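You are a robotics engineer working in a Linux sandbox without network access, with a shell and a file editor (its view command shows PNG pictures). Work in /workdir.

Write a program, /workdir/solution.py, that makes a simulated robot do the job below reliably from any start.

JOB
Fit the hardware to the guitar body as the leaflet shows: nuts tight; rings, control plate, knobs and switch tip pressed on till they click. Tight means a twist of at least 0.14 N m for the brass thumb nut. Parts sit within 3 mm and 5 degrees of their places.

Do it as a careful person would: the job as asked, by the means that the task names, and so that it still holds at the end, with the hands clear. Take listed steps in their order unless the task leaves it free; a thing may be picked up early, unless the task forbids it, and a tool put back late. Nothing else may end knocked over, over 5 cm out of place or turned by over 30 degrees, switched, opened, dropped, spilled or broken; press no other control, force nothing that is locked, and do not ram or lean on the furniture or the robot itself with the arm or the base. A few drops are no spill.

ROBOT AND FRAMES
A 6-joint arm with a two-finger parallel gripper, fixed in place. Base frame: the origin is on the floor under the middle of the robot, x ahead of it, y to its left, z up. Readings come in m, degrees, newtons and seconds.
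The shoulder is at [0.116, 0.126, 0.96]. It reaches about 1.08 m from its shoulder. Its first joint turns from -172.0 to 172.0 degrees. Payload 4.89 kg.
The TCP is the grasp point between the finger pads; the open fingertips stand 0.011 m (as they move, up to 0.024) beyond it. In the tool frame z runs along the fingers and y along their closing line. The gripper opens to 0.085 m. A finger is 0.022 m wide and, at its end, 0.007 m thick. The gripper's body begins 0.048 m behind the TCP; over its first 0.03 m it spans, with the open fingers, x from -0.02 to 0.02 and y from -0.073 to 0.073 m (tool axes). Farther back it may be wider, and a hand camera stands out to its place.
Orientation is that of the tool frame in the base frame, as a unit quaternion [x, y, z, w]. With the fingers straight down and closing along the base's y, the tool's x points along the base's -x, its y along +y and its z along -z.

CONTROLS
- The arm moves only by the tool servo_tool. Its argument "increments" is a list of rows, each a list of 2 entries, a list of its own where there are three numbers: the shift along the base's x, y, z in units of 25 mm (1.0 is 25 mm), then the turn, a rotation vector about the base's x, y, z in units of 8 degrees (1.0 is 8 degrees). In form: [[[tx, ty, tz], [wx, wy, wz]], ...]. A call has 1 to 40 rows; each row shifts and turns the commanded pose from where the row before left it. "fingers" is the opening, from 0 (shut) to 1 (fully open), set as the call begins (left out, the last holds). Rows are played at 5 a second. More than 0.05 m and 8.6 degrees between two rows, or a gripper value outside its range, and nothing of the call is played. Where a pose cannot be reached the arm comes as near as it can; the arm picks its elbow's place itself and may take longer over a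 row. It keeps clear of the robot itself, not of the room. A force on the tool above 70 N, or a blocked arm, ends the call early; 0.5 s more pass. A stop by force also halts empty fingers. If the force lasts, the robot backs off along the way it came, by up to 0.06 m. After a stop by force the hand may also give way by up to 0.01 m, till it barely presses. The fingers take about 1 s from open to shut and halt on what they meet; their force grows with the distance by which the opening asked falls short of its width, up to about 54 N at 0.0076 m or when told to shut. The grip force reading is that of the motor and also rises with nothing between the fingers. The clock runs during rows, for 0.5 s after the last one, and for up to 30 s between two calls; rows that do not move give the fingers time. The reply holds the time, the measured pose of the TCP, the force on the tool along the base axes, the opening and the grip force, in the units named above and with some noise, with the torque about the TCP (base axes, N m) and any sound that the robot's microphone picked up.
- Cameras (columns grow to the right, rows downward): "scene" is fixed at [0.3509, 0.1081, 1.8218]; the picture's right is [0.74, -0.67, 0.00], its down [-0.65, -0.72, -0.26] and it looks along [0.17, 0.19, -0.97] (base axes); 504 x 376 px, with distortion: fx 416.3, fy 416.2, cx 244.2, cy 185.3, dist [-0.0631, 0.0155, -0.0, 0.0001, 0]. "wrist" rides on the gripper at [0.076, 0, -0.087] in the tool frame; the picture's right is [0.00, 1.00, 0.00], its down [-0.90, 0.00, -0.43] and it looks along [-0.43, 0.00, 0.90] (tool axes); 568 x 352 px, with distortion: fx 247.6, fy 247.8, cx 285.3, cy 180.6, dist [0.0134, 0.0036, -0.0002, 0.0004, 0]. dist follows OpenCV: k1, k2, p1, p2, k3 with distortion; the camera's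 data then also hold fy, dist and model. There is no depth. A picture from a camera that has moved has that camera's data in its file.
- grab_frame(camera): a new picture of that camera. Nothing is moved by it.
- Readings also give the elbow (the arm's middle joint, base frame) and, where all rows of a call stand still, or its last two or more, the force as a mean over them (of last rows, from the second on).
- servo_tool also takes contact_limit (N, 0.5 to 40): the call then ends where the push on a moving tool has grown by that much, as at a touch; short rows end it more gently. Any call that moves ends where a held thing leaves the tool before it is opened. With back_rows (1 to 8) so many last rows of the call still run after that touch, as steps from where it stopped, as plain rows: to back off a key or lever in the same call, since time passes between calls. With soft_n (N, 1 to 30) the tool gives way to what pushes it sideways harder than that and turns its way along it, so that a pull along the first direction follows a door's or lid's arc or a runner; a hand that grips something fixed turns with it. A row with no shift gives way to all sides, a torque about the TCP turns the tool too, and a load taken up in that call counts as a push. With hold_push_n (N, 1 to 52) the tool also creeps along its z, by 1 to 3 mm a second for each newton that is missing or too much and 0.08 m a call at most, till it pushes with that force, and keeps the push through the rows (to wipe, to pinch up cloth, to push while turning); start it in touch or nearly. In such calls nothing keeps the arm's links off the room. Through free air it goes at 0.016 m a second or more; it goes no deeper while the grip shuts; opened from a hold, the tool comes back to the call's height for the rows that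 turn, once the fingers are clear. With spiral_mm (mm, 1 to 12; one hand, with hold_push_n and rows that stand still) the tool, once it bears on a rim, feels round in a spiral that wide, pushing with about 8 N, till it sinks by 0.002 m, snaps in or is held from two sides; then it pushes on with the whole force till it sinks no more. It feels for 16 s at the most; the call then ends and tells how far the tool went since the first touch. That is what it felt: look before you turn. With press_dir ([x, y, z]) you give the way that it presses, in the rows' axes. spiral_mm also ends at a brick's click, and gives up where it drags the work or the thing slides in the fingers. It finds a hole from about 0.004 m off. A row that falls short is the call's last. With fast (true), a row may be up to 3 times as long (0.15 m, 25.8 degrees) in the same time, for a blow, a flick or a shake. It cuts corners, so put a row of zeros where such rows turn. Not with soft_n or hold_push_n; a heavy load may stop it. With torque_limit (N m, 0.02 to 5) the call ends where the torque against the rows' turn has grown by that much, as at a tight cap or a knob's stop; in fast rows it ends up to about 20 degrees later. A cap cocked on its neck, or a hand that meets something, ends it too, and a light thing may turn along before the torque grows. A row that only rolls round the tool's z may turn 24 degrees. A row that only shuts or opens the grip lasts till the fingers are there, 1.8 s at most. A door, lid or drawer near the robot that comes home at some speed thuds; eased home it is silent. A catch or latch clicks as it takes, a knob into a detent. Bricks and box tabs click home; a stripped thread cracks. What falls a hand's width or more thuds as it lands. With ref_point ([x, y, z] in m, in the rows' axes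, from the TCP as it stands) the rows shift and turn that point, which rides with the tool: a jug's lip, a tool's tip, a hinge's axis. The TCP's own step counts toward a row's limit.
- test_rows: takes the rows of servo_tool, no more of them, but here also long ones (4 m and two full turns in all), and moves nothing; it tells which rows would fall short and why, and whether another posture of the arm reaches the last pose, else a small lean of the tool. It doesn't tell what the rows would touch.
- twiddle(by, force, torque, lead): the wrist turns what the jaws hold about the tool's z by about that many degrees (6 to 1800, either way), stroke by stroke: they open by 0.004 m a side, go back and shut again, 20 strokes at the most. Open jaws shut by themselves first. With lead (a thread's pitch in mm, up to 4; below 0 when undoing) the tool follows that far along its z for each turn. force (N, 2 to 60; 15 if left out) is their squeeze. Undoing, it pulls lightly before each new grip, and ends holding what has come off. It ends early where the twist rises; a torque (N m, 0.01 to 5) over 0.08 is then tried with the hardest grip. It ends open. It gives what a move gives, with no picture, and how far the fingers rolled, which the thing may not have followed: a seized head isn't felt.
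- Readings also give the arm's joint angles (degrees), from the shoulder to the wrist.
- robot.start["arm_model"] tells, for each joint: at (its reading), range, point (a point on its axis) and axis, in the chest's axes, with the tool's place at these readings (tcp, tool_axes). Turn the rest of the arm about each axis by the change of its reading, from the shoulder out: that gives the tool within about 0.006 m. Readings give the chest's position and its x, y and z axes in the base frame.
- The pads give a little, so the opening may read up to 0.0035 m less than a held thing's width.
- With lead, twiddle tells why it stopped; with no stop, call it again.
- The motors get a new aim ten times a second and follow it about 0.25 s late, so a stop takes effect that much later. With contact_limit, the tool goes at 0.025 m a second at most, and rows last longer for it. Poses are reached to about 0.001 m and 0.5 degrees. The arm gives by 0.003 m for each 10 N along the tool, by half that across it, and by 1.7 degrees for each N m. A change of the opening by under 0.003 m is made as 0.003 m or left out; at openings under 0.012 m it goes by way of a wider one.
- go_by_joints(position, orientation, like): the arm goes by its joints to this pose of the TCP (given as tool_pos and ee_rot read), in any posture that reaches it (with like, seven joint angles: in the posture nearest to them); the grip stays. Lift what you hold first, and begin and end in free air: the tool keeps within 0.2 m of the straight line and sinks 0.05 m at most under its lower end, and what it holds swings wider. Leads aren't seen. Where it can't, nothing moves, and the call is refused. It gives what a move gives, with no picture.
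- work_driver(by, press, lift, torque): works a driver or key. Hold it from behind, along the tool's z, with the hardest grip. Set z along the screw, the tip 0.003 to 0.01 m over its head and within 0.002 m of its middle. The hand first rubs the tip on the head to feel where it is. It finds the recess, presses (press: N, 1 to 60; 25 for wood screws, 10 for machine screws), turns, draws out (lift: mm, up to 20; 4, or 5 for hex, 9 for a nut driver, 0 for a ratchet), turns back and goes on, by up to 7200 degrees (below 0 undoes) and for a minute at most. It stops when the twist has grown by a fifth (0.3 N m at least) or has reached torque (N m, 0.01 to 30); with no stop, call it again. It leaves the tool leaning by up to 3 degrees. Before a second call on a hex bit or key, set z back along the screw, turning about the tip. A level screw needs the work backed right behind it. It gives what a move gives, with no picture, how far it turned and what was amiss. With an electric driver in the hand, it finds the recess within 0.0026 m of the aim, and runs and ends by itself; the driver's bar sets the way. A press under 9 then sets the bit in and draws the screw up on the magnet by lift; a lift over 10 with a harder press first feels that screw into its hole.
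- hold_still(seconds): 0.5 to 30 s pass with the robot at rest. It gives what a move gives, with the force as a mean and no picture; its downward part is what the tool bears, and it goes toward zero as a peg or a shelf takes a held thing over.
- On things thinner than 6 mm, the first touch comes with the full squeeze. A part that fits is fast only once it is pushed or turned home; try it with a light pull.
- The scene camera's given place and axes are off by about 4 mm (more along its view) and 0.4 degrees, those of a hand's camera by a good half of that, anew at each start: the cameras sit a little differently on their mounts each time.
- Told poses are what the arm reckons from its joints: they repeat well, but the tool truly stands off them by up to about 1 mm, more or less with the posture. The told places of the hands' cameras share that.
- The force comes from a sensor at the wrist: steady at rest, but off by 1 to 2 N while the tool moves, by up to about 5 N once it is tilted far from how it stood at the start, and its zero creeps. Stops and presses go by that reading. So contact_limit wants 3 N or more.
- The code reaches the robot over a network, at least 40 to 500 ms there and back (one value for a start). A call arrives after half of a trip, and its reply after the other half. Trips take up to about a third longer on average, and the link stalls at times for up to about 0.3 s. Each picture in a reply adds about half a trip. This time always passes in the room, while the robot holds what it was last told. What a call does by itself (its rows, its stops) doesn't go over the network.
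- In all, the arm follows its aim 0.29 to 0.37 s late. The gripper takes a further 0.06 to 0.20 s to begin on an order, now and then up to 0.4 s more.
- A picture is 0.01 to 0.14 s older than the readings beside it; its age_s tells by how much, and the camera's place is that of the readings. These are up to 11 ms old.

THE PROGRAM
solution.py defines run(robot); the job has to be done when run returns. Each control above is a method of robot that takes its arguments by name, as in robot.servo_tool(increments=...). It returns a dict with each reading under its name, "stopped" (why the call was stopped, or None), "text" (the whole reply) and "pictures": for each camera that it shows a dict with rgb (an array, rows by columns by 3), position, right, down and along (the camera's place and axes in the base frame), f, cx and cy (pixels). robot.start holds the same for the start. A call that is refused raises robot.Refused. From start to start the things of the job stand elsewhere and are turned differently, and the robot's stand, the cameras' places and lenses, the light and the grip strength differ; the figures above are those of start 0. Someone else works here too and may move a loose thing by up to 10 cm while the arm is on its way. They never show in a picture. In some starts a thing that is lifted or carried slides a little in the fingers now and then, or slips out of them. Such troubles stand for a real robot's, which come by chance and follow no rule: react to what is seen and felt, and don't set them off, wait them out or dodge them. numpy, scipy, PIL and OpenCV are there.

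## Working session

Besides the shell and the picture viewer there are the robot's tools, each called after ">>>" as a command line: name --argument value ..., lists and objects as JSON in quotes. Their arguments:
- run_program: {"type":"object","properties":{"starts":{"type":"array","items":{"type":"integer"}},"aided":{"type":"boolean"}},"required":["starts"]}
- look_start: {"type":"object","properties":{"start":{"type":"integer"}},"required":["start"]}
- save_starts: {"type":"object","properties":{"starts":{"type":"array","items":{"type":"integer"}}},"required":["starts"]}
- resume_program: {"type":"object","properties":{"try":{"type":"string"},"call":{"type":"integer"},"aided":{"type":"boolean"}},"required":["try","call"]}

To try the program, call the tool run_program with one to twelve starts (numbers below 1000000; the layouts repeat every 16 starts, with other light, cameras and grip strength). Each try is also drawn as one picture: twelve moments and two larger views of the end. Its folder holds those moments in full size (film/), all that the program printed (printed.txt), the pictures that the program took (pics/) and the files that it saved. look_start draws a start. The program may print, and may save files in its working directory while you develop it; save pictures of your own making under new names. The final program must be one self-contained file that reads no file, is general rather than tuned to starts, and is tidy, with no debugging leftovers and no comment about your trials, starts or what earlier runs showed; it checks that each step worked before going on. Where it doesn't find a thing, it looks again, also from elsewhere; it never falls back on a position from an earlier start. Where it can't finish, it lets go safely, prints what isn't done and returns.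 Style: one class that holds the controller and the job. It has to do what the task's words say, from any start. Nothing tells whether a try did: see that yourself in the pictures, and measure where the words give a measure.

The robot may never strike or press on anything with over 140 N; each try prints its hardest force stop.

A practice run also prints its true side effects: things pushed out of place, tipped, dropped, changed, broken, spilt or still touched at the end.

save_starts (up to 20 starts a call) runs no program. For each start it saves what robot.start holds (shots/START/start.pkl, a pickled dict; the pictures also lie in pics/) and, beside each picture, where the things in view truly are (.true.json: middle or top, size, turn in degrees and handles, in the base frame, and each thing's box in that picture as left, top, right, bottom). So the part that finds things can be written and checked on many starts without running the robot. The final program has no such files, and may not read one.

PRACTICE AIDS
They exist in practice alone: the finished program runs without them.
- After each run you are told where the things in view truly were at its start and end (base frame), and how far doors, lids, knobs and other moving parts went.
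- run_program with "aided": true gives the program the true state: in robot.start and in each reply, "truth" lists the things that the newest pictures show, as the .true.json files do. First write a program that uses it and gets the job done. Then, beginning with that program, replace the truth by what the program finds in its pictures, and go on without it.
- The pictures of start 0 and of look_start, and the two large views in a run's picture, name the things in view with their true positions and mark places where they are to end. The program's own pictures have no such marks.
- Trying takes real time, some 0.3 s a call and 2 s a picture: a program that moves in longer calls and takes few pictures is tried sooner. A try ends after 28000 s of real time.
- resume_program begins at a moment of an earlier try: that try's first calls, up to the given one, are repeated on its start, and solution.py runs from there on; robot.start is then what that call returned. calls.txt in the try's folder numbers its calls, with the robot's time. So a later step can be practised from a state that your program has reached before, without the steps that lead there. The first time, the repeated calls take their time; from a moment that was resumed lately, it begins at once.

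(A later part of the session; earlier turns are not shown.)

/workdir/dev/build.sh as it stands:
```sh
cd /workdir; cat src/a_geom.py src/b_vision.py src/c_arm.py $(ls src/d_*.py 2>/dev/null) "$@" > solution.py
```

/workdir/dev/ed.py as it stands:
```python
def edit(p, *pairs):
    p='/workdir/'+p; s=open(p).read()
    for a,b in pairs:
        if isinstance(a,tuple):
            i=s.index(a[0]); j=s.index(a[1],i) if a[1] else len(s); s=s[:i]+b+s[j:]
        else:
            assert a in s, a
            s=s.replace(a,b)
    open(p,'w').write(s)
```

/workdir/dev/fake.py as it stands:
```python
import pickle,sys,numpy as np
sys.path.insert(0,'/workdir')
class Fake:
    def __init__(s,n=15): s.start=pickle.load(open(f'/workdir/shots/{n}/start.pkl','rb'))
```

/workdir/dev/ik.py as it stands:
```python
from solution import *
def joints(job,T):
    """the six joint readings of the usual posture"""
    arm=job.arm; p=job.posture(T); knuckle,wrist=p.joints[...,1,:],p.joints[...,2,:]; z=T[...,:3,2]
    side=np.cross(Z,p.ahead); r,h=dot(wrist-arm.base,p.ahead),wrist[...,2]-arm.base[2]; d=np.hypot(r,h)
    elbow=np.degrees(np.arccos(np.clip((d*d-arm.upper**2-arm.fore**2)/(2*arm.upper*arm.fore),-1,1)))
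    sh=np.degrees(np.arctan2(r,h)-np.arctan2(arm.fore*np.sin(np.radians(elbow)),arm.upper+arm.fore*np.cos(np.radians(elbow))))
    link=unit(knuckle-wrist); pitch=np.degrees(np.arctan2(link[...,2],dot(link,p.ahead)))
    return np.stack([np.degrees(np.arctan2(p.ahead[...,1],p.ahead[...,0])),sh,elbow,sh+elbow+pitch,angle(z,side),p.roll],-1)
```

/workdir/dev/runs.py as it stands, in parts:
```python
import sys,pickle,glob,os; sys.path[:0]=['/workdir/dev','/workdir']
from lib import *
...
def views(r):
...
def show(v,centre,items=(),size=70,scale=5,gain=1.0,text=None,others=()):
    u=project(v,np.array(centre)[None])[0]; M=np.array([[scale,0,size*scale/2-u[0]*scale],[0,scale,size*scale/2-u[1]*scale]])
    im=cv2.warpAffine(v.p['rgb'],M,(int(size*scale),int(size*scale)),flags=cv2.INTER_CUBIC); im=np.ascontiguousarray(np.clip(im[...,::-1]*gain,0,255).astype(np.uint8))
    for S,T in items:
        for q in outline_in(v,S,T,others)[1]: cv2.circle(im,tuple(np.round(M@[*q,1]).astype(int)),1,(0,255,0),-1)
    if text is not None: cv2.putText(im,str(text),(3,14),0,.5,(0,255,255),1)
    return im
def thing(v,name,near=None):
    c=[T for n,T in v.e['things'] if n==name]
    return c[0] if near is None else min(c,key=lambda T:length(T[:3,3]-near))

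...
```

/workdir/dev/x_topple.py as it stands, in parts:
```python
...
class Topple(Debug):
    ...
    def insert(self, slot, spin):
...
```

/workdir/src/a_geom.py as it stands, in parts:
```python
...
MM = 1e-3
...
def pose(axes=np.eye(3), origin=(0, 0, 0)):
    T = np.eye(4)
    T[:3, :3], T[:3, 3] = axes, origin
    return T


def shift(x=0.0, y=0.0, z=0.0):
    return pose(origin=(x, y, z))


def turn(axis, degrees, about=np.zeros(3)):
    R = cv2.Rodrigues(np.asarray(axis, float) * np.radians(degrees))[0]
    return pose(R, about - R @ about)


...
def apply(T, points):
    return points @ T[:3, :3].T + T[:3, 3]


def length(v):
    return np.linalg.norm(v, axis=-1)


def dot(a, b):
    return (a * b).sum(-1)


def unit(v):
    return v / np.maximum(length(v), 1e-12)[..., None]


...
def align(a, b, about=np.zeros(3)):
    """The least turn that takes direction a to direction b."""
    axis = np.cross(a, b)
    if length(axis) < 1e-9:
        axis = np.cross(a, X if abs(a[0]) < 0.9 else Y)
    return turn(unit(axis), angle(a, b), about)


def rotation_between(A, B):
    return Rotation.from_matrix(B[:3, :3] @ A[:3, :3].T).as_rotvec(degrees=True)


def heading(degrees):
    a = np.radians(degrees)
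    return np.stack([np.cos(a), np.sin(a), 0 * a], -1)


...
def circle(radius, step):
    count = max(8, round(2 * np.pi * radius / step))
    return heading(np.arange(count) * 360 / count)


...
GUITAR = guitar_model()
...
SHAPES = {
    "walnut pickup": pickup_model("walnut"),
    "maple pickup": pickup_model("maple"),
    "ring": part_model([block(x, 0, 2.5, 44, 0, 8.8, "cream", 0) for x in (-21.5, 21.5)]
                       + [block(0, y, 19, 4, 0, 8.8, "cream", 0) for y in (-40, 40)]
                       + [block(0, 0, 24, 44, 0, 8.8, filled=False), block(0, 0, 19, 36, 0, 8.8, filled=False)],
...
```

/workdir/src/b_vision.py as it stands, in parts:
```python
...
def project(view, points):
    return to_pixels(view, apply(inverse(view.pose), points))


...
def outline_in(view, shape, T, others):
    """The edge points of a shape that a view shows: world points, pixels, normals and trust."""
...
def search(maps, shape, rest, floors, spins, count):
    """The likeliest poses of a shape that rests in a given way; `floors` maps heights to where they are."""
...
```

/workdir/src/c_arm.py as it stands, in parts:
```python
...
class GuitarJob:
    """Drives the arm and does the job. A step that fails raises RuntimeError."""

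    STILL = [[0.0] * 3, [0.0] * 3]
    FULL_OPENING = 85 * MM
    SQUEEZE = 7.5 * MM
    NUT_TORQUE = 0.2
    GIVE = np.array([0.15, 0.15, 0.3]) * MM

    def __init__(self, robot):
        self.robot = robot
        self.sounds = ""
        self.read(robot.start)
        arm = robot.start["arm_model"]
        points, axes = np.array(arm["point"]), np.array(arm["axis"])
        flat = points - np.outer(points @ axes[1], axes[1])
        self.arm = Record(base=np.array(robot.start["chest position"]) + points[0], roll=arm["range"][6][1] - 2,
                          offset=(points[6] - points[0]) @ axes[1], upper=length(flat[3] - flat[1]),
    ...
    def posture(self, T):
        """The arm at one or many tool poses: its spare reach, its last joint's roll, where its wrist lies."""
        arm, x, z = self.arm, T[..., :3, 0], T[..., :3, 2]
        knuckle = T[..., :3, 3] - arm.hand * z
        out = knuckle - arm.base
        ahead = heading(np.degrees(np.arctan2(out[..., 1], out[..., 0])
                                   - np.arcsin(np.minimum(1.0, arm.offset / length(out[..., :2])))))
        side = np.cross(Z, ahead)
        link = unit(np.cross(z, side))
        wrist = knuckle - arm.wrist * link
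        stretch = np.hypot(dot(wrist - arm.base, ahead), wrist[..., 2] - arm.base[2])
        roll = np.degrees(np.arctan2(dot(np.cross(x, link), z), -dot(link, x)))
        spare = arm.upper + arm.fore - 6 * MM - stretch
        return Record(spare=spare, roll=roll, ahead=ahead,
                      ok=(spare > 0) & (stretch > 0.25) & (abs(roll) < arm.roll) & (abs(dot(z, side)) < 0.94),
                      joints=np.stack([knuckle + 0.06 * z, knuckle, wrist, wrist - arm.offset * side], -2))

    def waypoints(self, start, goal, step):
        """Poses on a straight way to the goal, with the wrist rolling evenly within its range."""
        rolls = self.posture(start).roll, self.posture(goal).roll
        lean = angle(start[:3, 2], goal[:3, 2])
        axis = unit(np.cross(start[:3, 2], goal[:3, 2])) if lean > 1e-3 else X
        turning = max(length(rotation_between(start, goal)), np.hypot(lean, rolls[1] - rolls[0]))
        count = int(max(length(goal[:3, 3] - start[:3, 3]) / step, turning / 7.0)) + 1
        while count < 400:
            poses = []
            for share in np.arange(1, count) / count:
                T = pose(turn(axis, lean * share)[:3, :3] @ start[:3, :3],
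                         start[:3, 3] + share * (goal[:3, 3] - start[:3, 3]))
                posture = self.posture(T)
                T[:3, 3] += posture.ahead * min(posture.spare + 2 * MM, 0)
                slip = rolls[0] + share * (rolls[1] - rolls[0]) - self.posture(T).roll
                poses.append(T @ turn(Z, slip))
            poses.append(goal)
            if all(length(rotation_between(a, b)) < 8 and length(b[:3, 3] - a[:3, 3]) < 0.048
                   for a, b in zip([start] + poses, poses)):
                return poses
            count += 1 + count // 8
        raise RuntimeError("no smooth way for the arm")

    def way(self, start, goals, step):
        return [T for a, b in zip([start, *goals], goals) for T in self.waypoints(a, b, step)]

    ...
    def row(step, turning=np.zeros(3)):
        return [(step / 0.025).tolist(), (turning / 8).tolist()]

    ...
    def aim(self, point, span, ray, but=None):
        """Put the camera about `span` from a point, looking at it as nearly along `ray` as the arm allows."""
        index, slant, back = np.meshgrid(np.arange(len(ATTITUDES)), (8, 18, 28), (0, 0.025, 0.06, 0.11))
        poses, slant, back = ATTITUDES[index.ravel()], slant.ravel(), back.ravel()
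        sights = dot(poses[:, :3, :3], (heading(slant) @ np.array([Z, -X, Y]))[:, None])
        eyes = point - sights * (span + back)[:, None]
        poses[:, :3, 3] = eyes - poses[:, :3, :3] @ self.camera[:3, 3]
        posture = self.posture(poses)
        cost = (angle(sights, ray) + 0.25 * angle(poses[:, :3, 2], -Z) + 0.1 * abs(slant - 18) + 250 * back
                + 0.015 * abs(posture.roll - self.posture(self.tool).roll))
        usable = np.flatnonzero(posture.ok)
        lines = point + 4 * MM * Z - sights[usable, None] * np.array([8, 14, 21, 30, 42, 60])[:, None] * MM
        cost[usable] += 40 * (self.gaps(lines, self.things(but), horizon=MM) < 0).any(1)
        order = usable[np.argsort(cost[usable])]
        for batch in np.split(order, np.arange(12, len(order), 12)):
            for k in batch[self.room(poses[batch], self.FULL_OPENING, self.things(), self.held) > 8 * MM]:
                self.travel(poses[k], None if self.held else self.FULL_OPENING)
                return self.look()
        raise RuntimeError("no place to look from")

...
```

>>> resume_program --try "030_start5" --call 746

```text
start 5: the program ran to its end; ended at 1736 s after 2 calls; force stops 1, the hardest at 464 N; side effects: hardware board is still touched; pressed on project bench with the arm or base; picture: runs/032_start5/film.png
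truly, at the start (base frame, m): guitar body middle [0.579, 0.488, 0.773], turned -45.0 degrees; maple pickup middle [0.847, 0.317, 0.762], turned -18.0 degrees; walnut pickup middle [0.895, 0.236, 0.76], turned -110.0 degrees; bridge middle [0.301, 0.774, 0.747], turned 137.0 degrees; tailpiece middle [0.395, 0.741, 0.755], turned -45.0 degrees; pickup ring middle [0.701, 0.247, 0.753], turned -167.0 degrees; pickup ring middle [0.774, 0.187, 0.753], turned -45.0 degrees; brass thumb nut middle [0.414, 0.612, 0.746], turned 163.0 degrees; brass thumb nut middle [0.524, 0.741, 0.746], turned 161.0 degrees; control plate middle [0.329, 0.675, 0.764], turned -45.0 degrees; wooden knob middle [0.241, 0.601, 0.749], turned 122.0 degrees; wooden knob middle [0.221, 0.643, 0.757], turned -120.0 degrees; switch tip middle [0.237, 0.716, 0.746], turned 120.0 degrees; hardware board middle [0.346, 0.693, 0.744], turned -45.0 degrees
truly, at the end (base frame, m): guitar body middle [0.579, 0.487, 0.773], turned -45.0 degrees; maple pickup middle [0.626, 0.443, 0.781], turned -45.0 degrees; walnut pickup middle [0.573, 0.495, 0.781], turned 136.0 degrees; bridge middle [0.536, 0.531, 0.791], turned 135.0 degrees; tailpiece middle [0.502, 0.565, 0.788], turned -45.0 degrees; pickup ring middle [0.573, 0.495, 0.785], turned -45.0 degrees; pickup ring middle [0.625, 0.443, 0.785], turned -44.0 degrees; brass thumb nut middle [0.473, 0.536, 0.806], turned 137.0 degrees; brass thumb nut middle [0.53, 0.595, 0.806], turned 112.0 degrees; control plate middle [0.465, 0.466, 0.784], turned -45.0 degrees; hardware board middle [0.476, 0.776, 0.744], turned -54.0 degrees; red patch lead middle [0.555, 0.949, 0.748]; red plug middle [0.459, 0.999, 0.751], turned 53.0 degrees; grey cable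 mat middle [0.565, 0.997, 0.742], turned -40.0 degrees; red plug middle [0.485, 1.03, 0.751], turned 52.0 degrees; blue patch lead middle [0.606, 1.007, 0.748]
26 {'fingers': 1.0} [[[0.0, 0.0, 0.0], [0.0, 0.0, 0.0]], [[0.07, 0.01, -0.01], [0.77, 0.31, -0.34]], [[0.07, 0.01, -0.01], [0.76, 0.31, -0.38]], [[0.07, 0.01, -0.01], [0.74, 0.32, -0.42]], [[0.07, 0.01, -0.01], [0.72, 0.32, -0.45]], [[0.07, 0.01, -0.01], [0.69, 0.32, -0.49]], [[0.07, 0.01, -0.01], [0.67, 0.32, -0.52]], [[0.07, 0.01, -0.01], [0.64, 0.32, -0.56]], [[0.07, 0.01, -0.01], [0.62, 0.32, -0.59]], [[0.07, 0.01, -0.01], [0.59, 0.33, -0.62]], [[0.07, 0.01, -0.01], [0.56, 0.33, -0.65]], [[0.07, 0.01, -0.01], [0.53, 0.33, -0.68]], [[0.07, 0.01, -0.01], [0.49, 0.33, -0.71]], [[0.07, 0.01, -0.01], [0.46, 0.33, -0.73]], [[0.07, 0.01, -0.01], [0.42, 0.34, -0.75]], [[0.07, 0.01, -0.01], [0.38, 0.34, -0.78]], [[0.07, 0.01, -0.01], [0.34, 0.34, -0.8]], [[0.07, 0.01, -0.01], [0.3, 0.34, -0.82]], [[0.07, 0.01, -0.01], [0.26, 0.35, -0.83]], [[0.07, 0.01, -0.01], [0.22, 0.35, -0.85]], [[0.07, 0.01, -0.01], [0.18, 0.35, -0.86]], [[0.07, 0.01, -0.01], [0.14, 0.36, -0.87]], [[0.07, 0.01, -0.01], [0.09, 0.36, -0.88]], [[0.07, 0.01, -0.01], [0.05, 0.36, -0.89]], [[0.0, 0.0, -0.73], [0.0, 0.0, 0.0]], [[0.0, 0.0, 0.0], [0.0, 0.0, 0.0]]]
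every row is in reach
t: 1734.2
tool_pos: [0.3338, 0.7264, 0.8056]
ee_rot: [0.747, -0.231, 0.614, -0.109]
force: [136.4, 114.6, -134.2]
moment: [6.43, -12.76, -3.71]
grip_width: 0.05
gripper_force: 0.0
joint angles: [76.6, 70.1, 0.0, 68.5, 163.6, 165.7, -88.9]
elbow: [0.1449, 0.39, 1.105]
joints allow a turn about the tool's z of: [0.0, 0.0]
the forearm leant on something, up to 258 N
chest position: [-0.0028, -0.0065, 0.9601]
chest axes: [[1.0, 0.0014, 0.0027], [-0.0015, 1.0, 0.0073], [-0.0027, -0.0073, 1.0]]
hardest press of base, trunk or arm so far: 228 N
stops so far: 1, the hardest at 464 N
stopped in row 1: the force on the tool passed its limit at 464 N (the readings are from after the stop); the commanded pose is now the measured one
```

```bash
cd /workdir; cat > /tmp/x.py <<'E'
import re
def run(robot):
    job = GuitarJob(robot); A = robot.start["arm_model"]; q0 = np.array(A["at"]); chest = np.array(robot.start["chest position"])
    def fk(q):
        T = np.eye(4)
        for k in range(7):
            if k != 2: T = T @ turn(unit(np.array(A["axis"][k])), q[k] - q0[k], np.array(A["point"][k]))
        return shift(*chest) @ T @ pose(Rotation.from_matrix(np.array(A["tool_axes"]).T).as_matrix(), A["tcp"])
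    def limit(base, k, values):
        qs = [q0 + (base - q0) * s for s in np.arange(1, 17) / 16]
        for v in values: q = base.copy(); q[k] = v; qs.append(q)
        P = [fk(q) for q in [q0] + qs]
        t = robot.test_rows(increments=[job.row(b[:3, 3] - a[:3, 3], rotation_between(a, b)) for a, b in zip(P, P[1:])])["text"]
        m = re.search(r"rows? (\d+)", t)
        if "every row" in t: return "  - "
        n = int(m[1]) - 17
        return ("%4d" % values[n] if n >= 0 else "  !!") + ("" if "body" in t else "?")
    rolls = np.arange(-165, 166, 30)
    print(rolls)
    for q4 in (60, 100, 140, 190):
        for values in (np.arange(100, 169, 3), np.arange(60, 3, -3)):
            print("q4", q4, *[limit(np.array([q0[0], 20, 0, 80, q4, 90, r]), 5, values) for r in rolls])
    for q5 in (50, 90, 120, 140):
        print("q5", q5, *[limit(np.array([q0[0], 20, 0, 80, 100, q5, r]), 4, np.arange(90, -25, -5)) for r in rolls])
E
bash dev/build.sh /tmp/x.py
```

```text
(no output)
```

>>> run_program --starts '[5]'

```text
start 5: the program ran to its end; ended at 29 s after 144 calls; force stops 0; side effects: none; picture: runs/033_start5/film.png
truly, at the start (base frame, m): guitar body middle [0.579, 0.488, 0.773], turned -45.0 degrees; maple pickup middle [0.847, 0.317, 0.762], turned -18.0 degrees; walnut pickup middle [0.895, 0.236, 0.76], turned -110.0 degrees; bridge middle [0.301, 0.774, 0.747], turned 137.0 degrees; tailpiece middle [0.395, 0.741, 0.755], turned -45.0 degrees; pickup ring middle [0.701, 0.247, 0.753], turned -167.0 degrees; pickup ring middle [0.774, 0.187, 0.753], turned -45.0 degrees; brass thumb nut middle [0.414, 0.612, 0.746], turned 163.0 degrees; brass thumb nut middle [0.524, 0.741, 0.746], turned 161.0 degrees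; control plate middle [0.329, 0.675, 0.764], turned -45.0 degrees; wooden knob middle [0.241, 0.601, 0.749], turned 122.0 degrees; wooden knob middle [0.221, 0.643, 0.757], turned -120.0 degrees; switch tip middle [0.237, 0.716, 0.746], turned 120.0 degrees; hardware board middle [0.346, 0.693, 0.744], turned -45.0 degrees
truly, at the end (base frame, m): guitar body middle [0.579, 0.488, 0.773], turned -45.0 degrees; maple pickup middle [0.847, 0.317, 0.762], turned -18.0 degrees; walnut pickup middle [0.895, 0.236, 0.76], turned -110.0 degrees; bridge middle [0.301, 0.774, 0.747], turned 137.0 degrees; tailpiece middle [0.395, 0.741, 0.755], turned -45.0 degrees; pickup ring middle [0.701, 0.247, 0.753], turned -167.0 degrees; pickup ring middle [0.774, 0.187, 0.753], turned -45.0 degrees; brass thumb nut middle [0.414, 0.612, 0.746], turned 163.0 degrees; brass thumb nut middle [0.524, 0.741, 0.746], turned 161.0 degrees; control plate middle [0.329, 0.675, 0.764], turned -45.0 degrees; wooden knob middle [0.241, 0.601, 0.749], turned 122.0 degrees; wooden knob middle [0.221, 0.643, 0.757], turned -120.0 degrees; switch tip middle [0.237, 0.716, 0.746], turned 120.0 degrees; hardware board middle [0.346, 0.693, 0.744], turned -45.0 degrees
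[-165 -135 -105  -75  -45  -15   15   45   75  105  135  165]
q4 60   -   151  154  163   -    -    -   151  154  163   -    - 
q4 60   -    -    -    -    -    -    -    -    -    -    -    - 
q4 100   -   148  151  160   -    -    -   148  151  160   -    - 
q4 100   -    -    -    -    -    -    -    -    -    -    -    - 
q4 140   -   148  148  160   -    -    -   148  148  160   -    - 
q4 140   -    -    -    -    -    -    -    -    -    -    -    - 
q4 190   -   151  151  160   -    -    -   151  151  160   -    - 
q4 190   -    -    -    -    -    -    -    -    -    -    -    - 
q5 50   -    -    -    -    -    -    -    -    -    -    -    - 
q5 90   -    -    -    -    -    -    -    -    -    -    -    - 
q5 120  -15   -5    0    0  -10  -15  -15    0    0    0  -10  -15
q5 140  -15   15   20    5    0  -10  -15   15   20    5    0  -10
```

```bash
cd /workdir && cat > /tmp/e.py <<'E'
import sys; sys.path.insert(0,'/workdir/dev')
from ed import edit
edit('src/c_arm.py',
('''    GIVE = np.array([0.15, 0.15, 0.3]) * MM
''','''    GIVE = np.array([0.15, 0.15, 0.3]) * MM
    SIDEWAYS = (-0.74, 0.94)  # beyond these the open fingers near the forearm, or the wrist's axes fall in line
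'''),
('''        return Record(spare=spare, roll=roll, ahead=ahead,
                      ok=(spare > 0) & (stretch > 0.25) & (abs(roll) < arm.roll) & (abs(dot(z, side)) < 0.94),
''','''        sideways = np.clip(dot(z, side), *self.SIDEWAYS)[..., None]
        allowed = np.cross(side, link) * np.sqrt(1 - sideways ** 2) + side * sideways
        return Record(spare=spare, roll=roll, ahead=ahead, allowed=allowed,
                      ok=(spare > 0) & (stretch > 0.25) & (abs(roll) < arm.roll) & (length(allowed - z) < 1e-3),
'''),
('''        """The arm at one or many tool poses: its spare reach, its last joint's roll, where its wrist lies."""
''','''        """The arm at one or many tool poses: its spare reach, its last joint's roll, where its wrist lies,
        and the nearest direction that the hand is allowed to point in."""
'''),
('''                posture = self.posture(T)
                T[:3, 3] += posture.ahead''','''                T = align(T[:3, 2], self.posture(T).allowed, T[:3, 3]) @ T
                posture = self.posture(T)
                T[:3, 3] += posture.ahead'''),
('''        usable = np.flatnonzero(posture.ok)
''','''        usable = np.flatnonzero(posture.ok)
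        if not len(usable):
            raise RuntimeError("the place is out of the camera's reach")
'''))
E
python3 /tmp/e.py; bash dev/build.sh; cat > dev/t9.py <<'E'
import sys,time; sys.path.insert(0,'/workdir/dev')
from runs import *
from ik import joints
job=GuitarJob(Fake()); rng=np.random.default_rng(0); out=[]; fails=0
def rnd():
    while True:
        b=rng.uniform(0,80); r=rng.uniform(.5,.95)
        T=shift(*(r*heading(b))[:2],.85)@turn(heading(rng.uniform(0,360)),rng.uniform(30,78))@turn(Z,rng.uniform(0,360))@turn(Y,180)
        if job.posture(T).ok: return T
for _ in range(300):
    a,b=rnd(),rnd()
    try: P=np.array(job.way(a,[b],.04)); q=joints(job,P); out.append([*q.min(0)[3:5],*q.max(0)[3:5],len(P)])
    except RuntimeError: fails+=1
print(fails,np.percentile(out,[0,5,50,95,100],axis=0).round())
E
python3 dev/t9.py; awk -F'[][ ]' '$2>=545 && $2<=682' runs/030_start9/log.txt | grep -v "home_in\|cand" | cut -c1-200
```

```text
0 [[ 26.  20.  61.  26.   4.]
 [ 45.  25.  79.  49.  10.]
 [ 91.  56. 178. 107.  22.]
 [193. 114. 244. 136.  47.]
 [260. 132. 272. 140.  65.]]
[547 t1212]    picked w30.0 edges [0.75, 0.77] moved [-0.1, -0.1, -0.0] off [0.4, 0.0, -0.3, 0.0, 0.2, 0.0]
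[547 t1212] insert control plate
[549 t1216]    inhand [-0.5, 0.5, 0.1] [-0.1, -0.6, 0.4] [0.71, 0.71, 0.65, 0.63, 0.62, 0.54, 0.49, 0.3, 0.17] w30.0 
[549 t1216]    guitar [0.3, -0.2, -0.0, -0.0, -0.0, 0.1] [0.76]
[551 t1218]    inhand [0.1, -0.1, 0.0] [0.0, -0.1, 0.1] [0.71, 0.71, 0.71, 0.63, 0.59, 0.56, 0.49, 0.29, 0.18] w30.0 
[551 t1218]    guitar [-0.2, 0.3, 0.0, 0.0, 0.0, 0.1] [0.69]
[563 t1237]    lower [0.4, 0.3, 2.2, 0.3, -0.0] -> [0.5, 0.2, -1.3, 0.6, 0.1] touch F [-0.0, -0.4, 2.0]
[564 t1241]    reply stopped in row 5: it sank and bears again, or is held from two sides; the commanded pose is now the measured o {'the tool went since the first touch': [-0.0012, 0.0004, -0.0065]} 
[564 t1241]    push {'hold_push_n': 12, 'spiral_mm': 2, 'press_dir': [0, 0, -1]} [1.2, 0.6, -6.8, 3.5, -0.2] F [-1.8, 0.0, 7.7]
[568 t1245]    inhand [-0.2, -0.3, -0.3] [0.1, 1.3, -0.3] [0.7, 0.72, 0.72, 0.71, 0.37, 0.43, 0.58, 0.28, 0.24] w30.0 
[568 t1245]    guitar [-0.2, -0.1, 0.0, 0.0, 0.0, 0.1] [0.64]
[572 t1252]    lower [0.4, -1.1, 2.0, 0.2, -0.3] -> [0.4, -1.2, -4.3, 0.8, -0.3] touch F [-0.1, -0.0, 0.4]
[578 t1266]    guitar [-0.1, 0.1, 0.0, -0.0, 0.0, -0.4] [0.66]
[578 t1266] inspect control plate False 0.65 [0.1, 2.2, -3.9, 6.0, -1.4, 0.4]
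[582 t1278]    guitar [0.5, 0.1, -0.0, -0.0, -0.0, 0.3] [0.68]
[582 t1278] inspect control plate False 0.75 [-0.6, 1.6, -5.1, 6.7, 0.0, -0.2]
[582 t1278] TROUBLE the control plate is not in its place
[584 t1282] ==== fill control plate
[588 t1290]    close control plate 0.69 [0.501, 0.501, 0.79] t7 2
[588 t1290] pick contro [0.501, 0.501, 0.79] t7 c11 w30+12 tilt 7/0 tip [0.0, 0.0, 7.6] 
[593 t1309]    lower [-68.0, -95.1, 56.5] -> [-69.1, -95.6, 28.1] free F [0.3, 0.4, 0.3]
[596 t1314]    picked w30.0 edges [0.75, 0.74] moved [0.5, -0.1, -0.0] off [0.4, 0.0, -0.1, 0.0, -0.2, 0.0]
[596 t1314] insert control plate
[598 t1316]    inhand [-1.8, 0.1, -0.1] [0.1, -0.5, 0.1] [0.64, 0.47, 0.42, 0.4, 0.31, 0.37, 0.56, 0.32, 0.17] w30.0 
[598 t1316]    guitar [0.1, 0.1, 0.0, 0.0, 0.0, -0.0] [0.7]
[600 t1318]    inhand [-0.1, 0.1, -0.1] [0.1, -0.1, 0.0] [0.67, 0.67, 0.67, 0.66, 0.34, 0.61, 0.65, 0.34, 0.22] w30.0 
[600 t1318]    guitar [-0.2, -0.3, 0.0, 0.0, 0.0, -0.1] [0.56]
[608 t1330]    lower [0.2, 0.1, 2.2, -0.3, -0.2] -> [0.1, 0.1, 0.5, 0.1, -0.3] touch F [-0.0, 0.2, 0.9]
[609 t1338]    reply stopped in row 5: it sank and bears again, or is held from two sides; the commanded pose is now the measured o {'the tool went since the first touch': [-0.0017, 0.0002, -0.0054]} 
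[609 t1338]    push {'hold_push_n': 12, 'spiral_mm': 2, 'press_dir': [0, 0, -1]} [0.9, 0.1, -5.3, 2.6, -0.2] F [-1.1, 0.2, 8.2]
[613 t1341]    inhand [-1.1, -0.1, -0.1] [0.1, 0.8, -0.0] [0.62, 0.46, 0.46, 0.42, 0.32, 0.5, 0.69, 0.27, 0.41] w30.0 
[613 t1341]    guitar [-0.0, -0.1, 0.0, -0.0, 0.0, -0.2] [0.64]
[617 t1349]    lower [-0.1, -1.1, 2.3, 0.1, 0.1] -> [0.6, -1.1, -2.7, 0.2, -0.1] touch F [0.4, -0.2, 1.1]
[618 t1364]    reply stopped in row 5: it sank and bears again, or is held from two sides; the commanded pose is now the measured o {'the tool went since the first touch': [-0.0017, 0.0021, -0.004]} t
[618 t1364]    push {'hold_push_n': 12, 'spiral_mm': 2, 'press_dir': [0, 0, -1]} [-0.0, -5.2, -6.7, -2.1, -0.0] F [-1.4, -1.3, 8.1]
[622 t1368]    inhand [-0.1, -0.1, 0.4] [0.0, 4.6, -0.6] [0.52, 0.52, 0.39, 0.4, 0.28, 0.47, 0.69, 0.25, 0.24] w30.0 
[622 t1368]    guitar [0.0, 0.4, 0.0, -0.0, -0.0, -0.4] [0.57]
[631 t1382]    lower [-0.3, 0.2, 1.9, -0.0, 0.2] -> [-0.2, 0.3, -1.2, 0.1, 0.1] touch F [-0.3, -0.0, 0.8]
[632 t1395]    reply stopped in row 5: it sank and bears again, or is held from two sides; the commanded pose is now the measured o {'the tool went since the first touch': [0.0004, -0.0032, -0.0051]} 
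[632 t1395]    push {'hold_push_n': 12, 'spiral_mm': 2, 'press_dir': [0, 0, -1]} [2.0, 3.7, -6.5, 1.8, -0.3] F [-1.6, -0.5, 7.8]
[639 t1410]    guitar [-0.1, -1.6, -0.0, -0.0, 0.0, -0.3] [0.63]
[639 t1410] inspect control plate True 0.28 [-1.5, 1.3, -7.0, 2.7, 0.3, 2.5]
[643 t1420]    lower [-65.1, -94.5, 52.0] -> [-64.9, -94.7, 33.8] touch F [-0.3, 0.1, 0.0]
[644 t1423]    push {'hold_push_n': 25} [-65.1, -94.2, 33.2] F [-4.6, -2.4, 20.7]
[646 t1427]    push {'hold_push_n': 40} [-65.2, -94.3, 33.0] F [-6.5, -3.4, 37.2]
[648 t1430]    push {'hold_push_n': 52} [-65.3, -94.2, 32.9] F [-9.0, -5.3, 49.2]
[654 t1438]    reply stopped in row 3: the held thing left the tool; the commanded pose is now the measured one {} tcp [-65.3, -96.6, 48.4] w16.0 F [-0.1, -0.6, -0.1]
[655 t1439] TROUBLE the control plate did not click home
[657 t1442] ==== fill control plate
[661 t1453]    guitar [-0.0, 0.2, 0.0, -0.0, 0.0, -0.0] [0.63]
[661 t1453] inspect control plate True 0.29 [-1.2, 1.9, -6.5, 3.2, 0.3, 2.4]
[669 t1469]    lower [-64.4, -94.6, 52.1] -> [-64.6, -94.6, 33.7] touch F [-0.1, 0.4, 1.6]
[670 t1472]    push {'hold_push_n': 25} [-64.7, -93.8, 33.4] F [-5.0, -2.0, 22.3]
[672 t1476]    push {'hold_push_n': 40} [-64.7, -94.1, 33.2] F [-9.5, -3.6, 38.5]
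[674 t1480]    push {'hold_push_n': 52} [-64.8, -94.3, 32.9] F [-12.8, -6.0, 51.0]
[680 t1488] TROUBLE the control plate did not click home
[682 t1492] ==== fill control plate
```

```bash
cd /workdir && cat > dev/t9.py <<'E'
import sys,time; sys.path.insert(0,'/workdir/dev')
from runs import *
V=views('030_start9'); S=SHAPES['control plate']; ims=[]
for c in (551,600,622,576,578,580,637,639,661):
    v=V[c]; G=thing(v,'guitar'); items=[(GUITAR,G)]; o=[]
    if v.e['held']: o=[(S,v.e['held'][1])]
    im=show(v,apply(G,np.array([-.066,-.096,0.005])),o,size=200,scale=2.2,text=c)
    u=project(v,apply(G,np.array([[-.066,-.096,0.005]])))[0]
    for q in outline_in(v,GUITAR,G,o)[1]: cv2.circle(im,tuple(np.round((q-u)*2.2+220).astype(int)),1,(255,255,0),-1)
    ims.append(im)
cv2.imwrite('dev/a.png',np.vstack([np.hstack(ims[i:i+3]) for i in (0,3,6)]))
E
python3 dev/t9.py
```

```text
(no output)
```

View /workdir/dev/a.png

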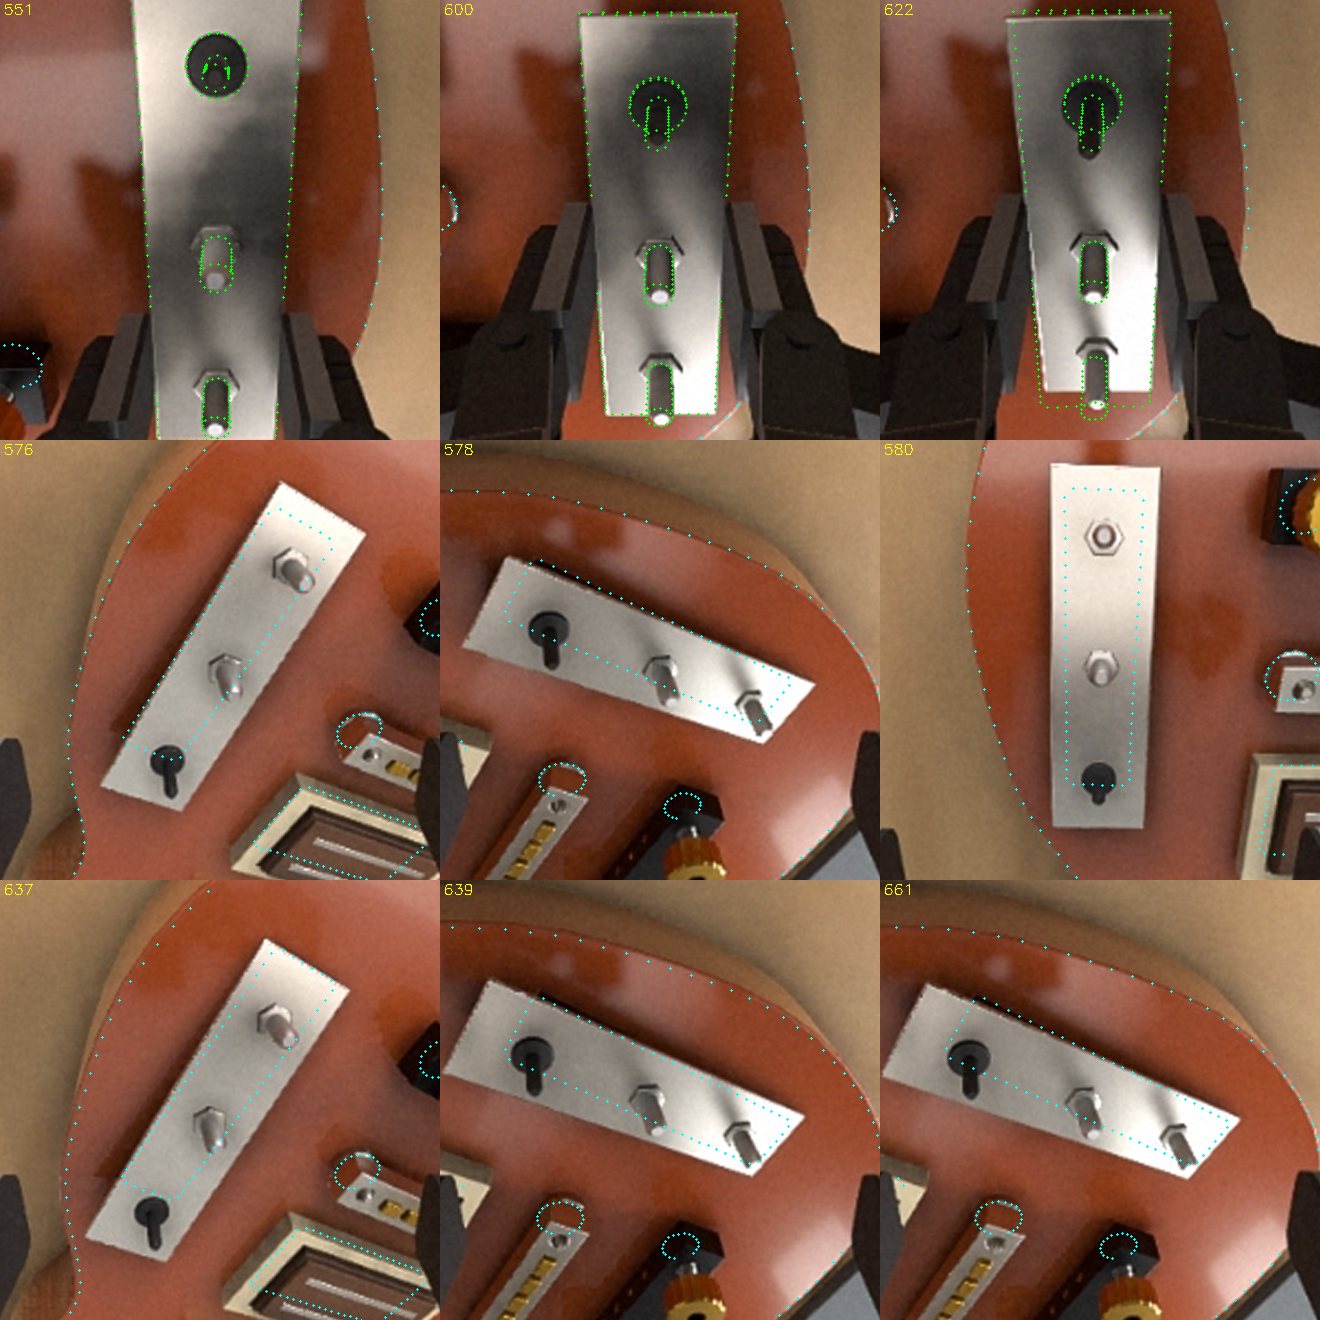

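```bash
cd /workdir && ls && wc -l src/*.py
```

```text
dev
log.txt
pics
runs
shots
solution.py
src
start0
  446 src/a_geom.py
  267 src/b_vision.py
  297 src/c_arm.py
  277 src/d_find.py
  211 src/d_grasp.py
  264 src/d_job.py
 1762 total
```

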